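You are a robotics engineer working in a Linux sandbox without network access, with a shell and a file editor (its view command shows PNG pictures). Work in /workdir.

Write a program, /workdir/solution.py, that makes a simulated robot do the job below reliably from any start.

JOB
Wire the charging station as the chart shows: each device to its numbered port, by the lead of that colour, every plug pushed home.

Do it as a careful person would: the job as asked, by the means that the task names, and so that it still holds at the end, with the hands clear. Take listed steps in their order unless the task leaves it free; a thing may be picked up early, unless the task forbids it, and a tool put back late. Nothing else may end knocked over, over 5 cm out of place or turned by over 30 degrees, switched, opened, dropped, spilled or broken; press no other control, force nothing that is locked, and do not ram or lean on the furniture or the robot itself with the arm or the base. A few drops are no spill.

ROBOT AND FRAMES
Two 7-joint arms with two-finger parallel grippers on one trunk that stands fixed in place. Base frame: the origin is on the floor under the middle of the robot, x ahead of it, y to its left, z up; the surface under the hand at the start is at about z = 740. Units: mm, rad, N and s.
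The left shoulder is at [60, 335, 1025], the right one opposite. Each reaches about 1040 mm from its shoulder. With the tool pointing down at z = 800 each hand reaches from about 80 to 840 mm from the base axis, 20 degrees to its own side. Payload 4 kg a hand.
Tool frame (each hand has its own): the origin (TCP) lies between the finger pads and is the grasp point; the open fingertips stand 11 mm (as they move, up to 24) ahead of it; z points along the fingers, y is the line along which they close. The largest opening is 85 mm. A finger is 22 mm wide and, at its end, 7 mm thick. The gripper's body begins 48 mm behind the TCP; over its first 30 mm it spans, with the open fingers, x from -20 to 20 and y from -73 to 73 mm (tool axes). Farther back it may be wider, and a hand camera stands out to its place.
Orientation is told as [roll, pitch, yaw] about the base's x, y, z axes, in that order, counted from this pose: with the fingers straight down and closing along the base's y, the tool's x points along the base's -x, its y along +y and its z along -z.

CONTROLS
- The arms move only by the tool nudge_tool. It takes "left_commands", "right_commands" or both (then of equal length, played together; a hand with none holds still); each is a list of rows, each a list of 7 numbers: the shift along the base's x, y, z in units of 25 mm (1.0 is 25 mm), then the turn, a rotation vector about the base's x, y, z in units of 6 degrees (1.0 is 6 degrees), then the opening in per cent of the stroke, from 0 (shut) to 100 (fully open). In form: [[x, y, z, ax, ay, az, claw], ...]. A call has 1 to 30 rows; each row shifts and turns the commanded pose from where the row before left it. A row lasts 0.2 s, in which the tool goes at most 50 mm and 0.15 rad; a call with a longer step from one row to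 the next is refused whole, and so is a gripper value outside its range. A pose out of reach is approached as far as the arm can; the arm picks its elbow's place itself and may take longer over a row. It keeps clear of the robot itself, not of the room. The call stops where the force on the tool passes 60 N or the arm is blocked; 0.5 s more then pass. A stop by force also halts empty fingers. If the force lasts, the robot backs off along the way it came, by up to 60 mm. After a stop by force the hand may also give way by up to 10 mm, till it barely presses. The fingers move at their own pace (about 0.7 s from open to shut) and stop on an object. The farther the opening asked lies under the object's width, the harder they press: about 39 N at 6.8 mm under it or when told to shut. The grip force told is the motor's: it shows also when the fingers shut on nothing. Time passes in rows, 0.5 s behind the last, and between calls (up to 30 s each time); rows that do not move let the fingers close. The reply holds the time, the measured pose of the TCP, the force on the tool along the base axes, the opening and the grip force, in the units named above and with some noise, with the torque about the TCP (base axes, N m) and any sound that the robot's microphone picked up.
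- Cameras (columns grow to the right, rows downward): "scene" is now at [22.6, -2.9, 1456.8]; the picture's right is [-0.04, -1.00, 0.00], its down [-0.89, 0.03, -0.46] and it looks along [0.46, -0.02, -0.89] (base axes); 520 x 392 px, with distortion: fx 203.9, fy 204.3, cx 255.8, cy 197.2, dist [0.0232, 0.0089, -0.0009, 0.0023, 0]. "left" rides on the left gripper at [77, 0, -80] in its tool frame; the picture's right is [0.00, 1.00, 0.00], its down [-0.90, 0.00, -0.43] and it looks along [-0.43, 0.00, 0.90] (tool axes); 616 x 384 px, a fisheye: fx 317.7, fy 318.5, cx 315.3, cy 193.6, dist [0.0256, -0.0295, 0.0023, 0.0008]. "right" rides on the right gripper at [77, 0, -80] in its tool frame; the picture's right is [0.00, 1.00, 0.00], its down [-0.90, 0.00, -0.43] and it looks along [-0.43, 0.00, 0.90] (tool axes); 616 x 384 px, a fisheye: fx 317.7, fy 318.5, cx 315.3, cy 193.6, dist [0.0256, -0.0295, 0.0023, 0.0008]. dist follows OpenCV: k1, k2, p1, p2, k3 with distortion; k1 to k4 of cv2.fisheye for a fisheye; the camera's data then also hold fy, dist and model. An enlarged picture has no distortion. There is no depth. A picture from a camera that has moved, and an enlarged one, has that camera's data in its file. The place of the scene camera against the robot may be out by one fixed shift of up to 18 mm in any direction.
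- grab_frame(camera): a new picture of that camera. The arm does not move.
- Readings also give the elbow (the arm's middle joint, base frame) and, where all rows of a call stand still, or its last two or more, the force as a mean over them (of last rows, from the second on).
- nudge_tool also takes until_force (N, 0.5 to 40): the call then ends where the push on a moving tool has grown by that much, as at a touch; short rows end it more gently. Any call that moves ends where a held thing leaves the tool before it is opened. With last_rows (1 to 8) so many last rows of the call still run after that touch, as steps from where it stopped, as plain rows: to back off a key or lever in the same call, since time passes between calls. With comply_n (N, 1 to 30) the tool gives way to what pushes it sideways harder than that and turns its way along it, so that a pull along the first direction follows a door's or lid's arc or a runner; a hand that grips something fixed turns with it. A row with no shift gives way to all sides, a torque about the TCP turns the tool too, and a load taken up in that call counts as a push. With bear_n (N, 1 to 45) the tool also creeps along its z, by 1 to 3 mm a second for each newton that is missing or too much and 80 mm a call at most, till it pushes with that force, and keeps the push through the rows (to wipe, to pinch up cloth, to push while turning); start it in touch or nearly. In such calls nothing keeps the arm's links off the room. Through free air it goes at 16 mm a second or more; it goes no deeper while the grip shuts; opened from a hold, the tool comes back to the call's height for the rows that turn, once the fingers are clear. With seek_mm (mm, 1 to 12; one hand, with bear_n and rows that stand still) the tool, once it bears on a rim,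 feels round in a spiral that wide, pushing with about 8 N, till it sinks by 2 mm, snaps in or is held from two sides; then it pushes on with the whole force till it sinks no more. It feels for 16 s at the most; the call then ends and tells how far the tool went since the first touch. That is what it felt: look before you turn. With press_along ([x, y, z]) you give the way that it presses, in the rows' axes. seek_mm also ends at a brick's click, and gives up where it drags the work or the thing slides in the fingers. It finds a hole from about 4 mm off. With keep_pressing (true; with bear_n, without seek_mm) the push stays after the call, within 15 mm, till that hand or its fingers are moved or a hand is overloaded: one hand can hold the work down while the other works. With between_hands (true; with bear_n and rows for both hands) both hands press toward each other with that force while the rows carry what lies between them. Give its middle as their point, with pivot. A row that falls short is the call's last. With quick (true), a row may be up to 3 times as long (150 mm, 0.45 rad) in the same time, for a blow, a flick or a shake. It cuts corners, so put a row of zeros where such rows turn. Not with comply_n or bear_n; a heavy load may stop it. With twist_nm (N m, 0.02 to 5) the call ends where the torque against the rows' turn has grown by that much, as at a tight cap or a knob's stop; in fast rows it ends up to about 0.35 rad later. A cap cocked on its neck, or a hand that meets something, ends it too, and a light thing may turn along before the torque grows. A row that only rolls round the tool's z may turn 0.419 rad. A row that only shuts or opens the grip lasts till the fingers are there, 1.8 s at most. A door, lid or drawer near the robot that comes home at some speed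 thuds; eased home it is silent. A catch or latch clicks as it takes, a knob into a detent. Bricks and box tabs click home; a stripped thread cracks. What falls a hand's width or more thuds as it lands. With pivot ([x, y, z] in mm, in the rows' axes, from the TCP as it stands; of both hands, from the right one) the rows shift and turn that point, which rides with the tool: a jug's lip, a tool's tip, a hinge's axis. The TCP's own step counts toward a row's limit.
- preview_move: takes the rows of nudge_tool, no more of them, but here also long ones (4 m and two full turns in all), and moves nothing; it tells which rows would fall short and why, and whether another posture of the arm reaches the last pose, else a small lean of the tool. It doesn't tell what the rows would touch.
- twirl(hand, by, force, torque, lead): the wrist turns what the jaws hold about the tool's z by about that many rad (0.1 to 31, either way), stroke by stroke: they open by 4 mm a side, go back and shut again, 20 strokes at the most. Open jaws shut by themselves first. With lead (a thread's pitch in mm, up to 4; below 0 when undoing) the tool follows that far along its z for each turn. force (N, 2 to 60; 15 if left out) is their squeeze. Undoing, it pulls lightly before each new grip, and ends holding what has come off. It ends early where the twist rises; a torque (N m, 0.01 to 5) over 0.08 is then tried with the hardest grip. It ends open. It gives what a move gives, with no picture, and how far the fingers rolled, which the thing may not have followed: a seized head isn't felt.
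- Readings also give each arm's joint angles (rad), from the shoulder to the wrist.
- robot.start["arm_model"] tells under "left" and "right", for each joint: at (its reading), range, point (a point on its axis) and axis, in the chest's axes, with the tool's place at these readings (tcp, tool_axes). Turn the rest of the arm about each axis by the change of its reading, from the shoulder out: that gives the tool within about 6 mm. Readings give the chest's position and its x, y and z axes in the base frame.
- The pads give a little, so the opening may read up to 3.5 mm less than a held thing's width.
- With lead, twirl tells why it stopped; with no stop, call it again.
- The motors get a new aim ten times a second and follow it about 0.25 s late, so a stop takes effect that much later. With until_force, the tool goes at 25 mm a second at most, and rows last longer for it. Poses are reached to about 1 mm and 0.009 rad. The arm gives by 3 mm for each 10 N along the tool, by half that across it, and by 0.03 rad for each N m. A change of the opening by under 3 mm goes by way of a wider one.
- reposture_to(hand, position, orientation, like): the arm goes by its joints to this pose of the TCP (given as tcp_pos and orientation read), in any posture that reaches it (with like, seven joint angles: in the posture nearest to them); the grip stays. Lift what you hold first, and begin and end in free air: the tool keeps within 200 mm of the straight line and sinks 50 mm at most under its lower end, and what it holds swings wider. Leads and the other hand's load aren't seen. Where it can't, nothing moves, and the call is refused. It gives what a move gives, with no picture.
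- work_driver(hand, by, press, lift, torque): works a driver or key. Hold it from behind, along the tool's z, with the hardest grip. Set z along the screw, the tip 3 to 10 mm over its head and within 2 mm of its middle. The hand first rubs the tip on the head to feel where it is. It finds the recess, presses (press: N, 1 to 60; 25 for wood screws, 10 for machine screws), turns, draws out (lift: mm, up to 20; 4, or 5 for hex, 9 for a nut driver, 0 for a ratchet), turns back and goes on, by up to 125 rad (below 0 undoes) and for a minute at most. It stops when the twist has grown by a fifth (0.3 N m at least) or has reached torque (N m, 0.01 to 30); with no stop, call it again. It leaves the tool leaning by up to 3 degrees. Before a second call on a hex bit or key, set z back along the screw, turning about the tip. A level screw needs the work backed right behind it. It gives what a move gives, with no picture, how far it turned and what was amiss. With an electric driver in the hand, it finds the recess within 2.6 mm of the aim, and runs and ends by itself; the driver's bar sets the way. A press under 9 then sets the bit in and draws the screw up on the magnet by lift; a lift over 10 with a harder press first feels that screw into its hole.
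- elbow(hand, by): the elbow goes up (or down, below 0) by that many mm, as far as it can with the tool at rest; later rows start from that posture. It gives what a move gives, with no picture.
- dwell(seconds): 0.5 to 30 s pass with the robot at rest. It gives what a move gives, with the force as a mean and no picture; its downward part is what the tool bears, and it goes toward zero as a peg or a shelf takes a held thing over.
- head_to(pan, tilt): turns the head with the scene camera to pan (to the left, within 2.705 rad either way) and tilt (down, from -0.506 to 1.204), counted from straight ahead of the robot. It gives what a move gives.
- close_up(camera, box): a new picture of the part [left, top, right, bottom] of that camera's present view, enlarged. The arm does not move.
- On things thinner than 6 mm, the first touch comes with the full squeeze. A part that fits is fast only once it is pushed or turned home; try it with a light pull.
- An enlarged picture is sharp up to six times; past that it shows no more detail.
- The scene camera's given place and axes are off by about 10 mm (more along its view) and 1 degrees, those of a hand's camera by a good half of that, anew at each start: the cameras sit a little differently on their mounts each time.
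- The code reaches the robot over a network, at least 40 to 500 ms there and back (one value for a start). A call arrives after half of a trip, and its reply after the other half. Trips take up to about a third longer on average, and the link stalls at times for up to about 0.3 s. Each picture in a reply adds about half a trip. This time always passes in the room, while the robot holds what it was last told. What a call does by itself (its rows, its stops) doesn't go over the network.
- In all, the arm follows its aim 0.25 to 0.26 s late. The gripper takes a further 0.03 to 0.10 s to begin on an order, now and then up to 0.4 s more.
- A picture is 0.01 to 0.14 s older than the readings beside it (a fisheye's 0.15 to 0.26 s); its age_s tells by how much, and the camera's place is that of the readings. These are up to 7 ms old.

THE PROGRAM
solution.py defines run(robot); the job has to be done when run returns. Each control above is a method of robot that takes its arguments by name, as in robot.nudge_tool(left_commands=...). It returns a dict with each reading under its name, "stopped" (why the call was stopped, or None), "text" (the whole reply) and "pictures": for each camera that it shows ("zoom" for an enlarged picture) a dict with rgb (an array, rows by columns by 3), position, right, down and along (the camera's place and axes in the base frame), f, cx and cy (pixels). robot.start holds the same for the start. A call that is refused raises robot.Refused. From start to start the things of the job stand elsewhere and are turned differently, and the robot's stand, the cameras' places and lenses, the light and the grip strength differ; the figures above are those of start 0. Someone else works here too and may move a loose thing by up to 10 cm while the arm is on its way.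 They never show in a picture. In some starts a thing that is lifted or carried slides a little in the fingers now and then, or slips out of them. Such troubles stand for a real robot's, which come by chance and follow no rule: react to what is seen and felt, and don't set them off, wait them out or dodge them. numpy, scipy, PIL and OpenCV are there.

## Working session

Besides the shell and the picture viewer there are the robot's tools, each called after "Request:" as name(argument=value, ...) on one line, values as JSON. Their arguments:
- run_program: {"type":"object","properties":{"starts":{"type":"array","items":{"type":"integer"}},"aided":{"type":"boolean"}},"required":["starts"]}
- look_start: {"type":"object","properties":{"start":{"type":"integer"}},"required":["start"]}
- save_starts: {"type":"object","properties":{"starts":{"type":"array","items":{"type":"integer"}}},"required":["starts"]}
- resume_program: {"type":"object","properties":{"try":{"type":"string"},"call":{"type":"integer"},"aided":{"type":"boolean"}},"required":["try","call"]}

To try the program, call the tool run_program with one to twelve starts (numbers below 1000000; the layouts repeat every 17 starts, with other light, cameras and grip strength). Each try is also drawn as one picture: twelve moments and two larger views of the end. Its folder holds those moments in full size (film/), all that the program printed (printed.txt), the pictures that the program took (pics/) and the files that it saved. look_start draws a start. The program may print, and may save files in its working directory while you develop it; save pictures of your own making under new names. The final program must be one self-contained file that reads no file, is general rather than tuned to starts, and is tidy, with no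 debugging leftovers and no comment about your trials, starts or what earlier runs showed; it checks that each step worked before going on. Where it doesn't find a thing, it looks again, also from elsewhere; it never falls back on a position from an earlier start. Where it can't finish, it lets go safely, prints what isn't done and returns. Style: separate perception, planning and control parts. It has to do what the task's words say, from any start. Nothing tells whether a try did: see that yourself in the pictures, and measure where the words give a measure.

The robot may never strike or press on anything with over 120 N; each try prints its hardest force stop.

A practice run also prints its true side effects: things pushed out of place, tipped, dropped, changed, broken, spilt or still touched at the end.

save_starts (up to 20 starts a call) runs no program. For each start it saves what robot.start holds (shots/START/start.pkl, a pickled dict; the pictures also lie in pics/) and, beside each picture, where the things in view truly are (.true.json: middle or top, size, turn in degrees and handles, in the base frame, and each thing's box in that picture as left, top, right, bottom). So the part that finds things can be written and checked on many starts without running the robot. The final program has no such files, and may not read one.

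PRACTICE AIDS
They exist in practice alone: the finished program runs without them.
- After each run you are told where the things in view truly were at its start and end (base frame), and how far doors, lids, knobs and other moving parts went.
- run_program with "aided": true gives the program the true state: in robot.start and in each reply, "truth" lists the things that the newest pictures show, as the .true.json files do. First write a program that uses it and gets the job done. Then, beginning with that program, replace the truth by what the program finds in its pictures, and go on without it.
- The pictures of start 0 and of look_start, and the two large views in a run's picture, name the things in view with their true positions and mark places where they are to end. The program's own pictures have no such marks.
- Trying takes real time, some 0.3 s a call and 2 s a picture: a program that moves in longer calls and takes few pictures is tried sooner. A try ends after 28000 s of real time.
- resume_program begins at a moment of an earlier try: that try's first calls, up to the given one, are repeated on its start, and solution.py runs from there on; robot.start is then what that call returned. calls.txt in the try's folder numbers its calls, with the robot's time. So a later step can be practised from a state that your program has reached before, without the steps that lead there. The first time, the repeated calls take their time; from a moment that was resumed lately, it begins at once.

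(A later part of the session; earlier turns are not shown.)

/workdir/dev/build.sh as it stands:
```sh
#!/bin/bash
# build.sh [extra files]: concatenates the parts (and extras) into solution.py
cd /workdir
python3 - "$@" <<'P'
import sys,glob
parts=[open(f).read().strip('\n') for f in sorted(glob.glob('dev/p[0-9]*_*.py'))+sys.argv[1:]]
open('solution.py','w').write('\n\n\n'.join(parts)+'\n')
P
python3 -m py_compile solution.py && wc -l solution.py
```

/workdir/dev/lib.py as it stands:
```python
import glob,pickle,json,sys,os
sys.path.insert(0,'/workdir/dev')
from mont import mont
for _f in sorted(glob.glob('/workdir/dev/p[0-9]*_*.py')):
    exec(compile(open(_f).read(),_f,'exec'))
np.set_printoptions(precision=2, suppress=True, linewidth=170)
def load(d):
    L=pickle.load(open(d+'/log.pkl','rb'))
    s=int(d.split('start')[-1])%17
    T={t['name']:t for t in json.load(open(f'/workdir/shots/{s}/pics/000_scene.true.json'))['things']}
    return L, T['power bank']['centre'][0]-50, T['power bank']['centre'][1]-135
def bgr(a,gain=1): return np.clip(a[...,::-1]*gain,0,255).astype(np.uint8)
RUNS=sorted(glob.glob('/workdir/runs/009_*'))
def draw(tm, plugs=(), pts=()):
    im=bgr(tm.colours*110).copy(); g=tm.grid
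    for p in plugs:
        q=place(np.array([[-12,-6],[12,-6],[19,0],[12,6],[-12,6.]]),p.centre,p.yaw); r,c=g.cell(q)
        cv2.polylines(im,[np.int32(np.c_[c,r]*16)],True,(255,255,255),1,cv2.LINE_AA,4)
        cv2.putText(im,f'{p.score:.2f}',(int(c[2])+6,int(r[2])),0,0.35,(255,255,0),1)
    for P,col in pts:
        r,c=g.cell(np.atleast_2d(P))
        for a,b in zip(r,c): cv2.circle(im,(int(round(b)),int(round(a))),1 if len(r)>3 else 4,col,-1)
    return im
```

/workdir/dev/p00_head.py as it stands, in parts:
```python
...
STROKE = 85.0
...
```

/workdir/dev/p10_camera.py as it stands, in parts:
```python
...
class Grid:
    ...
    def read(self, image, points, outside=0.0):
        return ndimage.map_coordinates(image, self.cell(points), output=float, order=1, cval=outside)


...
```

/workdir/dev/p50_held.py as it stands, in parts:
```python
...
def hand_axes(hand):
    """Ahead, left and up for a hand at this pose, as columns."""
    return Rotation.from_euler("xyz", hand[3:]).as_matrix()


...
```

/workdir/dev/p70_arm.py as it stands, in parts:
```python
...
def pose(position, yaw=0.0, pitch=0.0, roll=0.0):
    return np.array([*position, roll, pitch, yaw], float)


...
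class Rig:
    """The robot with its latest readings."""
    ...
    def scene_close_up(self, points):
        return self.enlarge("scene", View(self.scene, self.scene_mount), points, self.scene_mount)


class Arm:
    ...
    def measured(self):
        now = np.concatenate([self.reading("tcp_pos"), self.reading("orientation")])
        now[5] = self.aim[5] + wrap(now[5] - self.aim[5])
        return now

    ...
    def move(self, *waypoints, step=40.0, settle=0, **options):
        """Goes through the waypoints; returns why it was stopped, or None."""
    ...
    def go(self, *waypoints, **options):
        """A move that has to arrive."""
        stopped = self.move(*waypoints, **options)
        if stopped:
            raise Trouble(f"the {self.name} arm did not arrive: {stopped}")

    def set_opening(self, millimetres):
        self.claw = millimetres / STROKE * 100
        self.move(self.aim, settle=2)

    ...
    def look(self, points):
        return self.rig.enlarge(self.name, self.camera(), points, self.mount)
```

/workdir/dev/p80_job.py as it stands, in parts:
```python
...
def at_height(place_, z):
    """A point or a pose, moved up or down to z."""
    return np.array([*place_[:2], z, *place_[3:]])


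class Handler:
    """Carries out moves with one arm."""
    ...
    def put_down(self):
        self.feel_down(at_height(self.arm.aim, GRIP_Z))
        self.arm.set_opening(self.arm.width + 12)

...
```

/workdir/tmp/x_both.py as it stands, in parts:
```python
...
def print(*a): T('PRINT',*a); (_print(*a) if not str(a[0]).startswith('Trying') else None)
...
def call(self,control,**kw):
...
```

View /workdir/tmp/a.png

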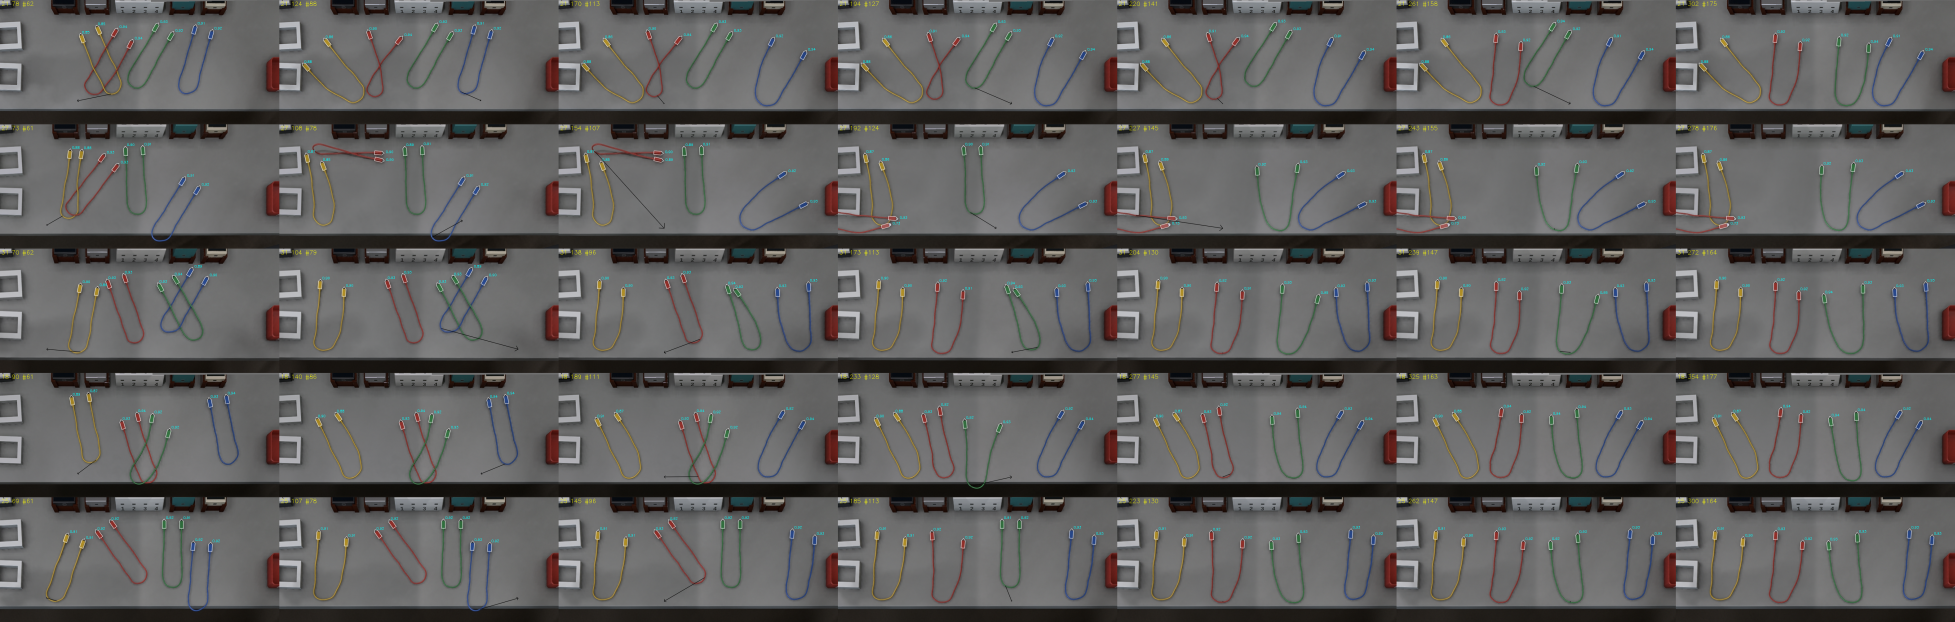

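```bash
cd /workdir; awk '$1>=72 && $1<=108 || $1>=154 && $1<=192' runs/020_start27/log.txt | cut -c1-150 | grep -v -E "preview|take_survey|find_st"; echo;  awk '$1>=169 && $1<=221' runs/020_start21/log.txt | cut -c1-170 | grep -v -E "preview|take_survey"; python3 dev/v_sv.py runs/020_start27 70 192 1 2
```

```text
  72.7    #58 r [320.0, -538.7, 990.1] [0.003, 0.0, -0.597] F [0.1, 0.5, 0.0] w 85.3  
  72.7 bend yellow 112 -9 [-255  247] 0.48 0.8
  72.7 relay yellow left 0.8 (-285, 300, 0.0)
  79.8    #63 l [285.7, 133.8, 860.0] [0.002, -0.002, 0.805] F [-0.2, -0.3, 0.1] w 13.8  
  81.1    #64 l [285.8, 136.9, 803.3] [0.002, 0.0, 0.805] F [-0.4, -0.1, 0.2] w 13.8  
  83.0    #65 l [285.8, 137.5, 774.7] [0.002, 0.0, 0.803] F [0.3, 0.0, 0.3] w 13.8 3 
  85.6    #66 l [285.9, 136.8, 764.3] [0.002, 0.0, 0.803] F [0.0, 0.2, 0.5] w 13.8 3 stopped in row 9 (left hand): FORCE
  86.5    #67 l [286.2, 138.2, 765.4] [0.0, -0.002, 0.805] F [-0.4, 0.2, 0.2] w 13.8  
  88.0    #68 l [285.4, 137.9, 765.3] [0.002, -0.002, 0.805] F [0.1, 0.1, 0.6] w 2.8  
  92.8    #69 l [533.3, 220.7, 1014.5] [0.0, 0.002, 0.325] F [-0.3, -0.6, -0.7] w 2.8  
  96.9    #70 l [274.1, 220.1, 773.4] [-0.002, 0.0, 0.325] F [-0.8, -0.4, 0.2] w 2.8  
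  99.3    #71 l [274.7, 220.1, 765.1] [0.0, 0.0, 0.327] F [-0.4, 0.6, 2.1] w 2.8 3 stopped in row 8 (left hand): FORCE
 100.8    #72 l [274.7, 220.1, 765.1] [0.0, 0.0, 0.327] F [0.3, -0.8, 0.5] w 15.0  
 102.6    #73 l [274.7, 220.1, 786.9] [-0.002, -0.002, 0.327] F [-0.1, 0.0, -0.1] w 15.0 3 
 104.3    #74 l [274.7, 220.1, 786.8] [-0.002, -0.002, 0.327] F [-0.4, 0.3, 0.1] w 46.1  
 105.7    #75 l [274.6, 219.4, 860.1] [-0.002, -0.004, 0.327] F [-0.3, 0.3, -1.2] w 46.1  
 154.2    #105 r [320.2, -540.3, 987.7] [-0.002, 0.004, -0.599] F [0.1, -1.3, 0.0] w 45.9  
 154.2 bend red 111 1 [-49 331] -1.25 0.98
 154.2 relay red left 0.98 (-295, 110, 0.0)
 160.0    #109 l [487.8, 219.8, 859.4] [0.0, -0.007, 0.983] F [0.4, 0.3, 0.0] w 14.0  
 161.4    #110 l [488.7, 221.3, 803.9] [-0.002, -0.005, 0.983] F [0.9, -0.3, -0.3] w 14.0  
 163.3    #111 l [488.1, 221.5, 774.2] [-0.002, -0.005, 0.983] F [-0.3, -0.4, -0.6] w 14.0 3 
 165.7    #112 l [489.2, 222.2, 764.4] [-0.002, -0.007, 0.983] F [-0.4, -0.2, 0.5] w 13.8 3 stopped in row 8 (left hand): FORCE
 166.7    #113 l [491.4, 221.2, 764.6] [0.0, 0.005, 0.983] F [-0.2, 0.7, 0.3] w 14.1  
 168.2    #114 l [491.4, 221.5, 764.5] [0.0, 0.005, 0.983] F [0.7, 0.6, 0.0] w 2.9  
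 173.5    #115 l [507.2, -2.7, 1014.3] [-0.004, 0.002, 2.234] F [0.1, 0.8, 0.2] w 2.9  
 177.7    #116 l [246.7, -2.3, 774.2] [-0.002, 0.003, 2.239] F [0.0, -0.9, 0.9] w 2.9  
 180.1    #117 l [246.7, -2.7, 764.3] [-0.002, 0.003, 2.239] F [-0.3, 0.7, 0.2] w 2.9 3 stopped in row 9 (left hand): FORCE
 181.7    #118 l [246.8, -2.8, 764.4] [-0.002, 0.003, 2.239] F [0.4, 0.3, 0.3] w 14.8  
 183.4    #119 l [247.3, -2.5, 785.9] [-0.002, 0.003, 2.239] F [0.4, -1.1, 0.0] w 14.8 3 
 185.5    #120 l [247.4, -2.5, 785.9] [-0.002, 0.003, 2.239] F [-0.2, -0.4, 0.9] w 46.0  
 186.8    #121 l [247.0, -3.2, 858.5] [-0.002, 0.005, 2.241] F [1.0, -0.9, -0.1] w 46.0  
 191.7    #122 l [321.1, 540.6, 990.6] [-0.002, -0.003, 0.599] F [-0.4, -0.2, -0.7] w 46.0  
 191.7 bend green 110 0 [-244   22] -0.44 -2.1
 191.7 relay green right -2.1 (-295, -60, -0.2)

 169.8    #111 r [318.0, -542.0, 990.9] [-0.002, 0.007, -0.607] F [-0.8, 0.6, 0.3] w 46.4  
 169.8 bend red 112 0 [-268  131] 0.4 1.99
 169.8 relay red left 1.99 (-295, 110, 0.0)
 176.3    #115 l [268.2, 126.5, 861.2] [0.002, -0.007, 1.995] F [0.4, -1.1, -0.7] w 14.0  
 177.7    #116 l [268.9, 125.5, 803.7] [0.002, -0.007, 1.993] F [-1.2, 0.3, -0.4] w 14.0  
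 179.6    #117 l [268.8, 123.2, 774.2] [0.002, -0.005, 1.993] F [0.7, -0.7, -0.2] w 14.0 3 
 182.0    #118 l [268.9, 124.2, 766.1] [0.0, -0.005, 1.993] F [-0.1, -0.3, 0.4] w 14.0 3 stopped in row 8 (left hand): FORCE
 182.9    #119 l [271.0, 122.1, 767.2] [0.003, 0.004, 1.993] F [-0.3, 0.5, 0.4] w 14.0  
 184.5    #120 l [271.1, 122.2, 767.4] [0.003, 0.004, 1.993] F [-0.6, -0.1, 1.7] w 0.0  
 186.1    #121 l [271.1, 122.2, 767.6] [0.003, 0.004, 1.993] F [0.8, 1.0, 0.3] w 13.5  
 186.1 trouble the fingers did not close on the red lead alone
 187.9    #122 l [271.3, 122.4, 788.4] [0.003, 0.005, 1.993] F [0.3, -0.3, -0.5] w 13.5 3 
 189.6    #123 l [271.3, 122.3, 788.6] [0.003, 0.004, 1.993] F [-0.3, 0.0, -0.5] w 46.1  
 191.0    #124 l [270.8, 122.8, 861.2] [0.002, 0.005, 1.993] F [-0.6, 0.6, -0.3] w 46.1  
 194.5    #125 l [319.9, 538.4, 989.2] [-0.004, 0.009, 0.6] F [0.1, -1.0, -0.5] w 46.1  
 194.5 bend green 110 0 [-243    8] -0.03 1.62
 194.5 relay green right -1.52 (-295, -110, 0.0)
 200.5    #129 r [294.8, -2.0, 859.8] [-0.005, -0.002, -1.52] F [0.7, 0.4, 0.3] w 13.9  
 201.8    #130 r [295.0, -1.0, 803.6] [-0.007, 0.004, -1.522] F [0.4, 0.2, 0.1] w 13.9  
 203.8    #131 r [294.7, -1.1, 774.0] [-0.005, 0.005, -1.52] F [0.1, -0.4, 0.0] w 13.9 3 
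 206.3    #132 r [294.1, -1.2, 766.6] [-0.005, 0.005, -1.522] F [0.1, -0.3, 0.9] w 13.9 3 stopped in row 9 (right hand): FORCE
 207.3    #133 r [296.3, -0.0, 766.5] [0.004, 0.005, -1.522] F [0.1, 0.1, 0.9] w 13.9  
 208.8    #134 r [296.1, 0.1, 767.5] [0.004, 0.005, -1.522] F [-0.1, -0.2, 3.0] w 0.2  
 210.4    #135 r [296.0, -0.0, 767.9] [0.004, 0.005, -1.522] F [-1.0, -0.1, 1.4] w 13.9  
 210.4 trouble the fingers did not close on the green lead alone
 212.2    #136 r [296.1, -0.4, 788.9] [0.003, 0.005, -1.52] F [0.9, 0.6, -0.1] w 13.9 3 
 214.0    #137 r [296.3, -0.4, 789.0] [0.004, 0.005, -1.522] F [-0.4, 0.9, -0.6] w 45.9  
 215.3    #138 r [295.6, -1.5, 859.9] [0.003, 0.007, -1.522] F [-0.1, -0.1, 0.4] w 45.9  
 219.7    #139 r [321.0, -541.7, 990.0] [0.005, 0.004, -0.602] F [0.3, 0.2, -0.2] w 45.9  
 219.7 bend red 112 0 [-277  127] 0.41 2.0
 219.7 relay red left 2.0 (-295, 110, 0.0)
```

View /workdir/tmp/a.png

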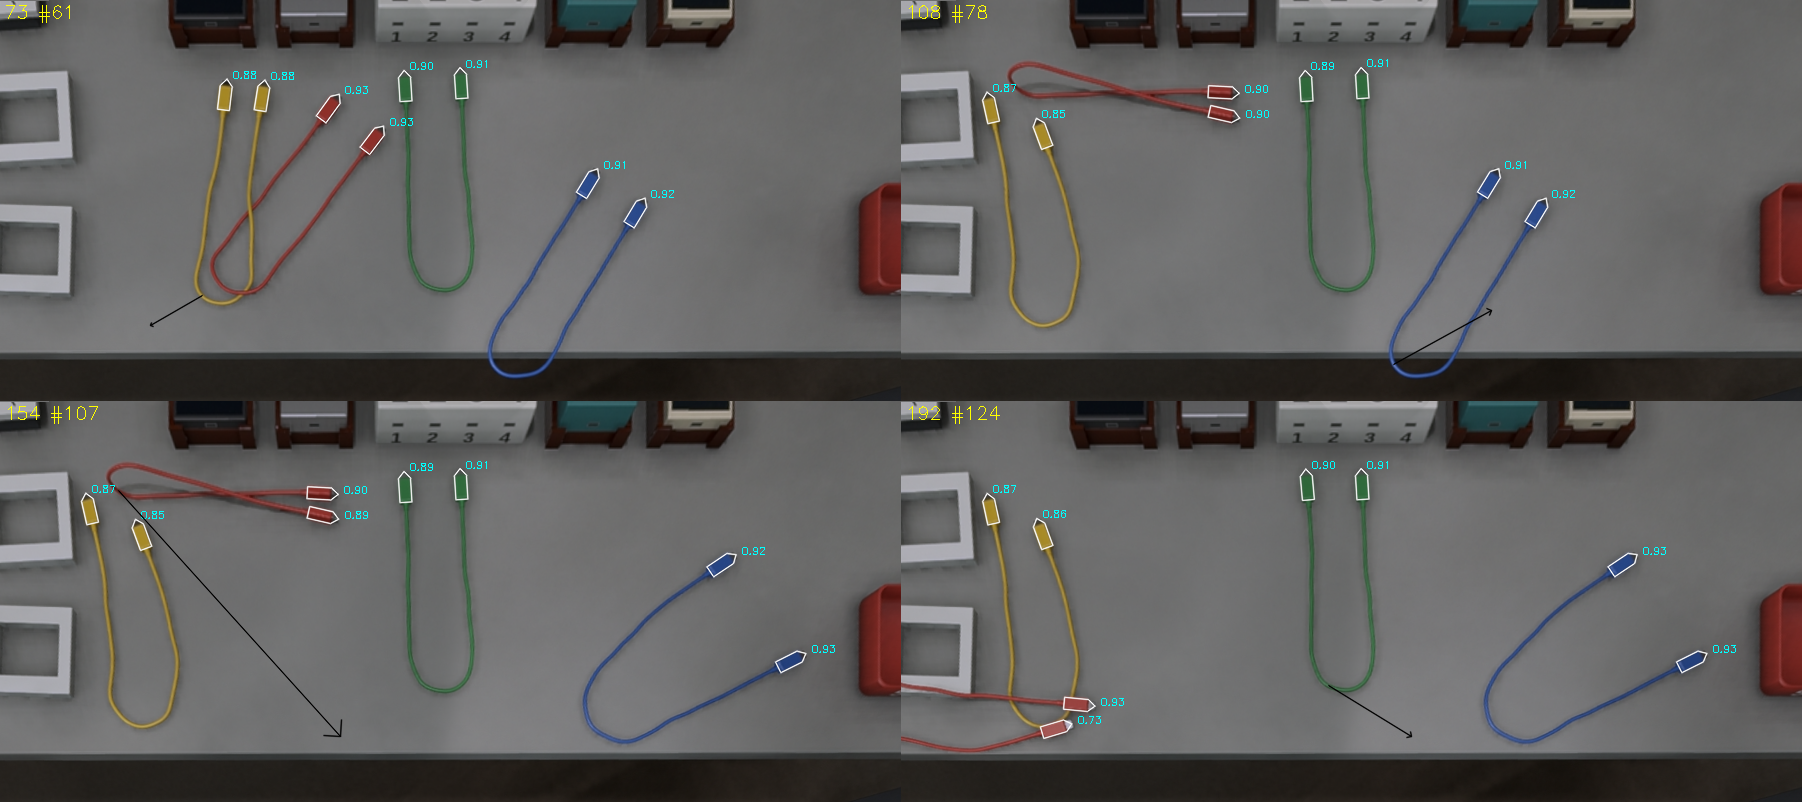

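```bash
cd /workdir; ls runs/020_start27/film; python3 -c "
import cv2,glob,numpy as np
f=sorted(glob.glob('runs/020_start27/film/*')); ims=[cv2.imread(x) for x in (f[3],f[4],f[7],f[8])]; print([i.shape for i in ims])
cv2.imwrite('tmp/a.png',np.vstack([np.hstack(ims[:2]),np.hstack(ims[2:])]))"
```

```text
00_0s.png
01_13s.png
02_32s.png
03_56s.png
04_73s.png
05_93s.png
06_112s.png
07_133s.png
08_160s.png
09_205s.png
10_243s.png
11_279s.png
[(400, 640, 3), (400, 640, 3), (400, 640, 3), (400, 640, 3)]
```

View /workdir/tmp/a.png

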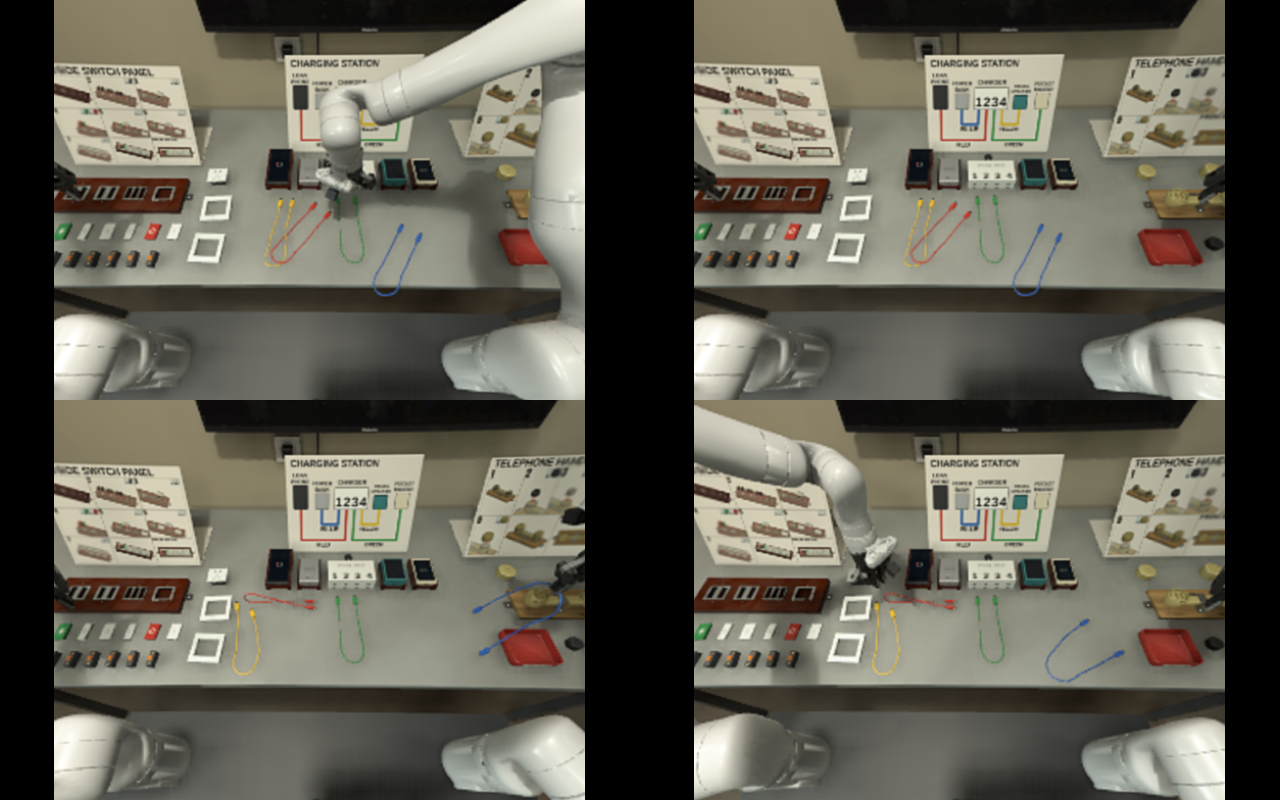

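```bash
cd /workdir; sed -n 112,121p runs/020_start27/calls.txt | cut -c1-120; cat > tmp/x_rel.py <<'E'
def _run(robot):
    rig=Rig(robot); a=rig.arms['left']; a.claw=0
    rig.head=None; rig.scene=rig.call('grab_frame',camera='scene')['pictures']['scene']
    def snap():
        p=a.measured[:3]
        rig.scene_close_up([[p[0]+x,p[1]+y,z] for x in (-40,200) for y in (-110,110) for z in (740,p[2])])
        ah,le,up=hand_axes(a.measured).T
        a.look([p+x*ah+y*le-20*up for x in (-60,50) for y in (-55,55)])
    h=Handler(a,None)
    snap(); a.go(pose((246.7,-2.3,860),2.239),step=15); snap()
    a.go(pose((246.7,-2.3,774.2),2.239),step=15)
    h.put_down(); snap()
    a.move(at_height(a.aim,a.aim[2]+22),step=5,until_force=3); snap()
    a.set_opening(46); snap()
    a.move(at_height(a.aim,860),step=25); snap()
E
cat dev/x_trace.py tmp/x_rel.py > tmp/x_both.py; dev/build.sh tmp/x_both.py
```

```text
112 165.7 s nudge_tool
113 166.7 s nudge_tool
114 168.2 s nudge_tool
115 173.5 s nudge_tool
116 177.7 s nudge_tool
117 180.1 s nudge_tool
118 181.7 s nudge_tool
119 183.4 s nudge_tool
120 185.5 s nudge_tool
121 186.8 s nudge_tool
1752 solution.py
```

```bash
cd /workdir; python3 - <<'E'
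s=open('tmp/x_rel.py').read()
s=s[:s.index("    snap(); a.go(pose((246.7")]+'''    a.claw=a.width/STROKE*100
    snap(); a.set_opening(46); snap()
    a.move(at_height(a.aim,810),step=25); snap()
    a.move(at_height(a.aim,860),step=25); snap()
    a.set_opening(85); snap()
    a.move(at_height(a.aim,960),step=25); snap()
'''
open('tmp/x_rel.py','w').write(s)
E
cat dev/x_trace.py tmp/x_rel.py > tmp/x_both.py; dev/build.sh tmp/x_both.py
```

```text
1752 solution.py
```

Request:
resume_program(try="020_start27", call=119, aided=true)

```text
start 27: the program ran to its end; ended at 192 s after 21 calls; force stops 0; side effects: none; picture: runs/021_start27/film.png
truly, at the start (base frame, mm): red lead middle [363.0, 62.0, 743.0]; red plug middle [471.0, 12.0, 744.0], turned -127.0 degrees; red plug middle [439.0, -31.0, 744.0], turned -128.0 degrees; blue lead middle [281.0, -210.0, 742.0]; blue plug middle [395.0, -247.0, 744.0], turned -122.0 degrees; blue plug middle [366.0, -295.0, 744.0], turned -122.0 degrees; yellow lead middle [366.0, 111.0, 743.0]; yellow plug middle [482.0, 116.0, 744.0], turned -97.0 degrees; yellow plug middle [481.0, 79.0, 744.0], turned -99.0 degrees; green lead middle [376.0, -99.0, 742.0]; green plug middle [491.0, -65.0, 744.0], turned -87.0 degrees; green plug middle [493.0, -121.0, 744.0], turned -87.0 degrees; travel speaker middle [583.0, -245.0, 775.0], turned -90.0 degrees; pocket router middle [589.0, -345.0, 768.0], turned -90.0 degrees; power bank middle [590.0, 25.0, 768.0], turned -90.0 degrees; loan phone middle [612.0, 125.0, 768.0], turned -90.0 degrees
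truly, at the end (base frame, mm): red lead middle [329.0, -28.0, 743.0]; red plug middle [441.0, -42.0, 744.0], turned -96.0 degrees; red plug middle [448.0, -55.0, 744.0], turned -98.0 degrees; blue lead middle [301.0, -321.0, 742.0]; blue plug middle [398.0, -397.0, 744.0], turned -154.0 degrees; blue plug middle [315.0, -447.0, 744.0], turned -152.0 degrees; yellow lead middle [342.0, 202.0, 742.0]; yellow plug middle [470.0, 236.0, 744.0], turned -82.0 degrees; yellow plug middle [442.0, 196.0, 744.0], turned -70.0 degrees; green lead middle [376.0, -99.0, 742.0]; green plug middle [491.0, -65.0, 744.0], turned -87.0 degrees; green plug middle [493.0, -121.0, 744.0], turned -87.0 degrees; scrap tray middle [335.0, -580.0, 755.0], turned -90.0 degrees; earpiece speaker middle [350.0, -710.0, 749.0], turned -90.0 degrees; earpiece cap middle [600.0, -620.0, 752.0], turned -90.0 degrees; cover frame middle [330.0, 310.0, 747.0], turned -92.0 degrees
```

```bash
cd /workdir; ls; ls dev; wc -l dev/p*.py; cat dev/build.sh; cat dev/p00_head.py dev/p10_camera.py
```

```text
__pycache__
dev
pics
runs
shots
solution.py
start0
tmp
base0.py
base1.py
brief.sh
build.sh
exp_collect.py
exp_naive.py
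lib.py
mont.py
ov.py
p00_head.py
p10_camera.py
p20_ports.py
p30_leads.py
p40_chart.py
p50_held.py
p60_survey.py
p65_plan.py
p70_arm.py
p80_job.py
sub.py
t_cal.py
t_cal2.py
t_chart.py
t_col.py
t_held.py
t_look.py
t_plan.py
t_plug.py
t_top.py
t_x.py
v_all.py
v_log.py
v_sv.py
x_move.py
x_reach.py
x_relay.py
x_trace.py
   76 dev/p00_head.py
   98 dev/p10_camera.py
  115 dev/p20_ports.py
  153 dev/p30_leads.py
  103 dev/p40_chart.py
   53 dev/p50_held.py
  103 dev/p60_survey.py
  306 dev/p65_plan.py
  144 dev/p70_arm.py
  512 dev/p80_job.py
 1663 total
#!/bin/bash
# build.sh [extra files]: concatenates the parts (and extras) into solution.py
cd /workdir
python3 - "$@" <<'P'
import sys,glob
parts=[open(f).read().strip('\n') for f in sorted(glob.glob('dev/p[0-9]*_*.py'))+sys.argv[1:]]
open('solution.py','w').write('\n\n\n'.join(parts)+'\n')
P
python3 -m py_compile solution.py && wc -l solution.py
"""Wires the charging station as its chart shows.

Perception turns pictures into ports, plugs and cables; planning picks the next
move so that no lead is laid over a loose plug; control carries the moves out
and checks each one by sight, sound and feel.  Units: mm, rad, N.
"""
from dataclasses import dataclass, field, replace
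from itertools import combinations

import cv2
import numpy as np
from scipy import ndimage
from scipy.optimize import least_squares, linear_sum_assignment, minimize
from scipy.spatial import cKDTree
from scipy.spatial.transform import Rotation

# ----------------------------------------------------------------------------
# The robot and the shapes of the things
# ----------------------------------------------------------------------------

HANDS = ("left", "right")
SIDE = {"left": 1.0, "right": -1.0}
SHOULDER = {"left": np.array([60.0, 335.0]), "right": np.array([60.0, -335.0])}
TOOL_DOWN = np.diag([-1.0, 1.0, -1.0])
CAMERA_IN_TOOL = np.array([77.0, 0.0, -80.0])
CAMERA_AXES_IN_TOOL = np.array([[0.0, -0.9026, -0.4305], [1.0, 0.0, 0.0], [0.0, -0.4305, 0.9026]])
FINGER_REACH = 23.9
FINGER_WIDTH = 22.0
FINGER_THICKNESS = 7.0
STROKE = 85.0
WRIST_MIDDLE = np.radians(90)
PARK_POSITION, PARK_YAW = np.array([320.0, 540.0, 990.0]), 0.6
PARK_JOINTS = [-1.7, 0.6, -1.6, 1.9, 0.6, 1.3, 2.5]
UP = np.array([0.0, 0.0, 1.0])

TABLE_Z = 740.0
COLOURS = ("red", "yellow", "green", "blue")
BODY_LENGTH, BODY_WIDTH, BODY_HEIGHT = 24.0, 12.0, 8.0
BODY_ROUNDING = 0.65
NOSE_LENGTH = 7.0
CABLE_WIDTH = 4.0
LEAD_LENGTH = 400.0
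PORT_SIZE = (9.0, 3.4)
PORT_RISE = 28.0
CHARGER_PORTS = 4
CHARGER_PITCH = 36.0
CHARGER_SIZE = (75.0, 150.0, 50.0)
CHART_BEHIND = 175.0
STATION_HALF_WIDTH = 290.0

# From the ports' faces: the part of the table that is watched, where plugs are laid and where fingers may come down.
WORK_DEPTH, WORK_HALF_WIDTH = (-400.0, -8.0), 430.0
PLUG_DEPTH = (-258.0, -66.0)
HAND_DEPTH = (-298.0, -60.0)


def heading(yaw):
    return np.array([np.cos(yaw), np.sin(yaw), 0.0])


def across(yaw):
    return np.array([-np.sin(yaw), np.cos(yaw), 0.0])


def wrap(angle):
    return (angle + np.pi) % (2 * np.pi) - np.pi


def unit(vector):
    return vector / max(np.linalg.norm(vector), 1e-9)


def tool_axes(roll, pitch, yaw):
    return Rotation.from_euler("xyz", [roll, pitch, yaw]).as_matrix() @ TOOL_DOWN


# ----------------------------------------------------------------------------
# Perception: cameras and flat maps
# ----------------------------------------------------------------------------

class View:
    """A picture and its camera.  `mount` corrects the camera's given pose: a
    rotation vector and a shift, both in the camera's own axes."""

    def __init__(self, picture, mount=np.zeros(6)):
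        self.picture = picture
        self.rgb = picture.get("rgb")
        given = np.column_stack([picture["right"], picture["down"], picture["along"]])
        self.axes = given @ Rotation.from_rotvec(mount[:3]).as_matrix()
        self.origin = np.asarray(picture["position"], float) + given @ mount[3:]
        self.focal = np.array([picture["f"], picture.get("fy", picture["f"])])
        self.centre = np.array([picture["cx"], picture["cy"]])

    def remounted(self, mount):
        return View(self.picture, mount)

    def project(self, points):
        local = (np.asarray(points, float) - self.origin) @ self.axes
        flat = local[..., :2] / np.maximum(local[..., 2:], 1e-3)
        radius = np.maximum(np.linalg.norm(flat, axis=-1, keepdims=True), 1e-9)
        k = self.picture.get("dist")
        if self.picture.get("model") == "fisheye":
            angle = np.arctan(radius)
            flat = flat / radius * angle * np.polyval([k[3], k[2], k[1], k[0], 1], angle ** 2)
        elif k is not None:
            flat = flat * (1 + k[0] * radius ** 2 + k[1] * radius ** 4)
        return flat * self.focal + self.centre

    def hit(self, pixels, point, normal):
        """Where the rays through pixels of an enlarged picture meet a plane."""
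        flat = (np.asarray(pixels, float) - self.centre) / self.focal
        rays = np.concatenate([flat, np.ones_like(flat[..., :1])], axis=-1) @ self.axes.T
        depth = (np.asarray(point) - self.origin) @ normal / (rays @ normal)
        return self.origin + rays * np.asarray(depth)[..., None]

    def sample(self, points):
        """The colours at a 2-d array of points, and which of them are in the picture."""
        pixels = self.project(points).astype(np.float32)
        height, width = self.rgb.shape[:2]
        inside = np.all((pixels >= 0) & (pixels <= [width - 1, height - 1]), axis=-1)
        colours = cv2.remap(self.rgb.astype(np.float32), pixels[..., 0], pixels[..., 1],
                            cv2.INTER_LINEAR, borderMode=cv2.BORDER_REPLICATE)
        return colours, inside


class Grid:
    """A rectangular raster in a plane: rows run along `down`, columns along `right`."""

    def __init__(self, middle, down, right, size, per_mm):
        self.middle, self.down, self.right = np.asarray(middle, float), down, right
        self.per_mm = per_mm
        self.shape = tuple(2 * int(round(s * per_mm / 2)) + 1 for s in size)
        self.half = (np.array(self.shape) - 1) / 2

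    def point(self, row, column):
        row = (np.asarray(row)[..., None] - self.half[0]) / self.per_mm
        column = (np.asarray(column)[..., None] - self.half[1]) / self.per_mm
        return self.middle + row * self.down + column * self.right

    def points(self):
        return self.point(*np.indices(self.shape))

    def cell(self, points):
        offset = (np.asarray(points) - self.middle) * self.per_mm
        return offset @ self.down + self.half[0], offset @ self.right + self.half[1]

    def read(self, image, points, outside=0.0):
        return ndimage.map_coordinates(image, self.cell(points), output=float, order=1, cval=outside)


def plan_grid(middle, yaw, size, per_mm):
    """A level grid seen from above, its top edge towards `yaw`."""
    return Grid(middle, -heading(yaw), -across(yaw), size, per_mm)


def log_brightness(rgb):
    return np.log(rgb.mean(axis=-1) + 8.0).astype(np.float32)


def peaks(score, apart, floor, most):
    """The best local maxima as (row, column, score), to a fraction of a cell."""
    rows, columns = np.nonzero((score == ndimage.maximum_filter(score, apart)) & (score > floor))
    found = []
    for row, column in sorted(zip(rows, columns), key=lambda cell: -score[cell]):
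        if 0 < row < score.shape[0] - 1 and 0 < column < score.shape[1] - 1 and len(found) < most:
            found.append((row + vertex(*score[row - 1:row + 2, column]),
                          column + vertex(*score[row, column - 1:column + 2]), score[row, column]))
    return found


def vertex(before, at, after):
    return float(np.clip(0.5 * (before - after) / min(before - 2 * at + after, -1e-9), -0.5, 0.5))
```

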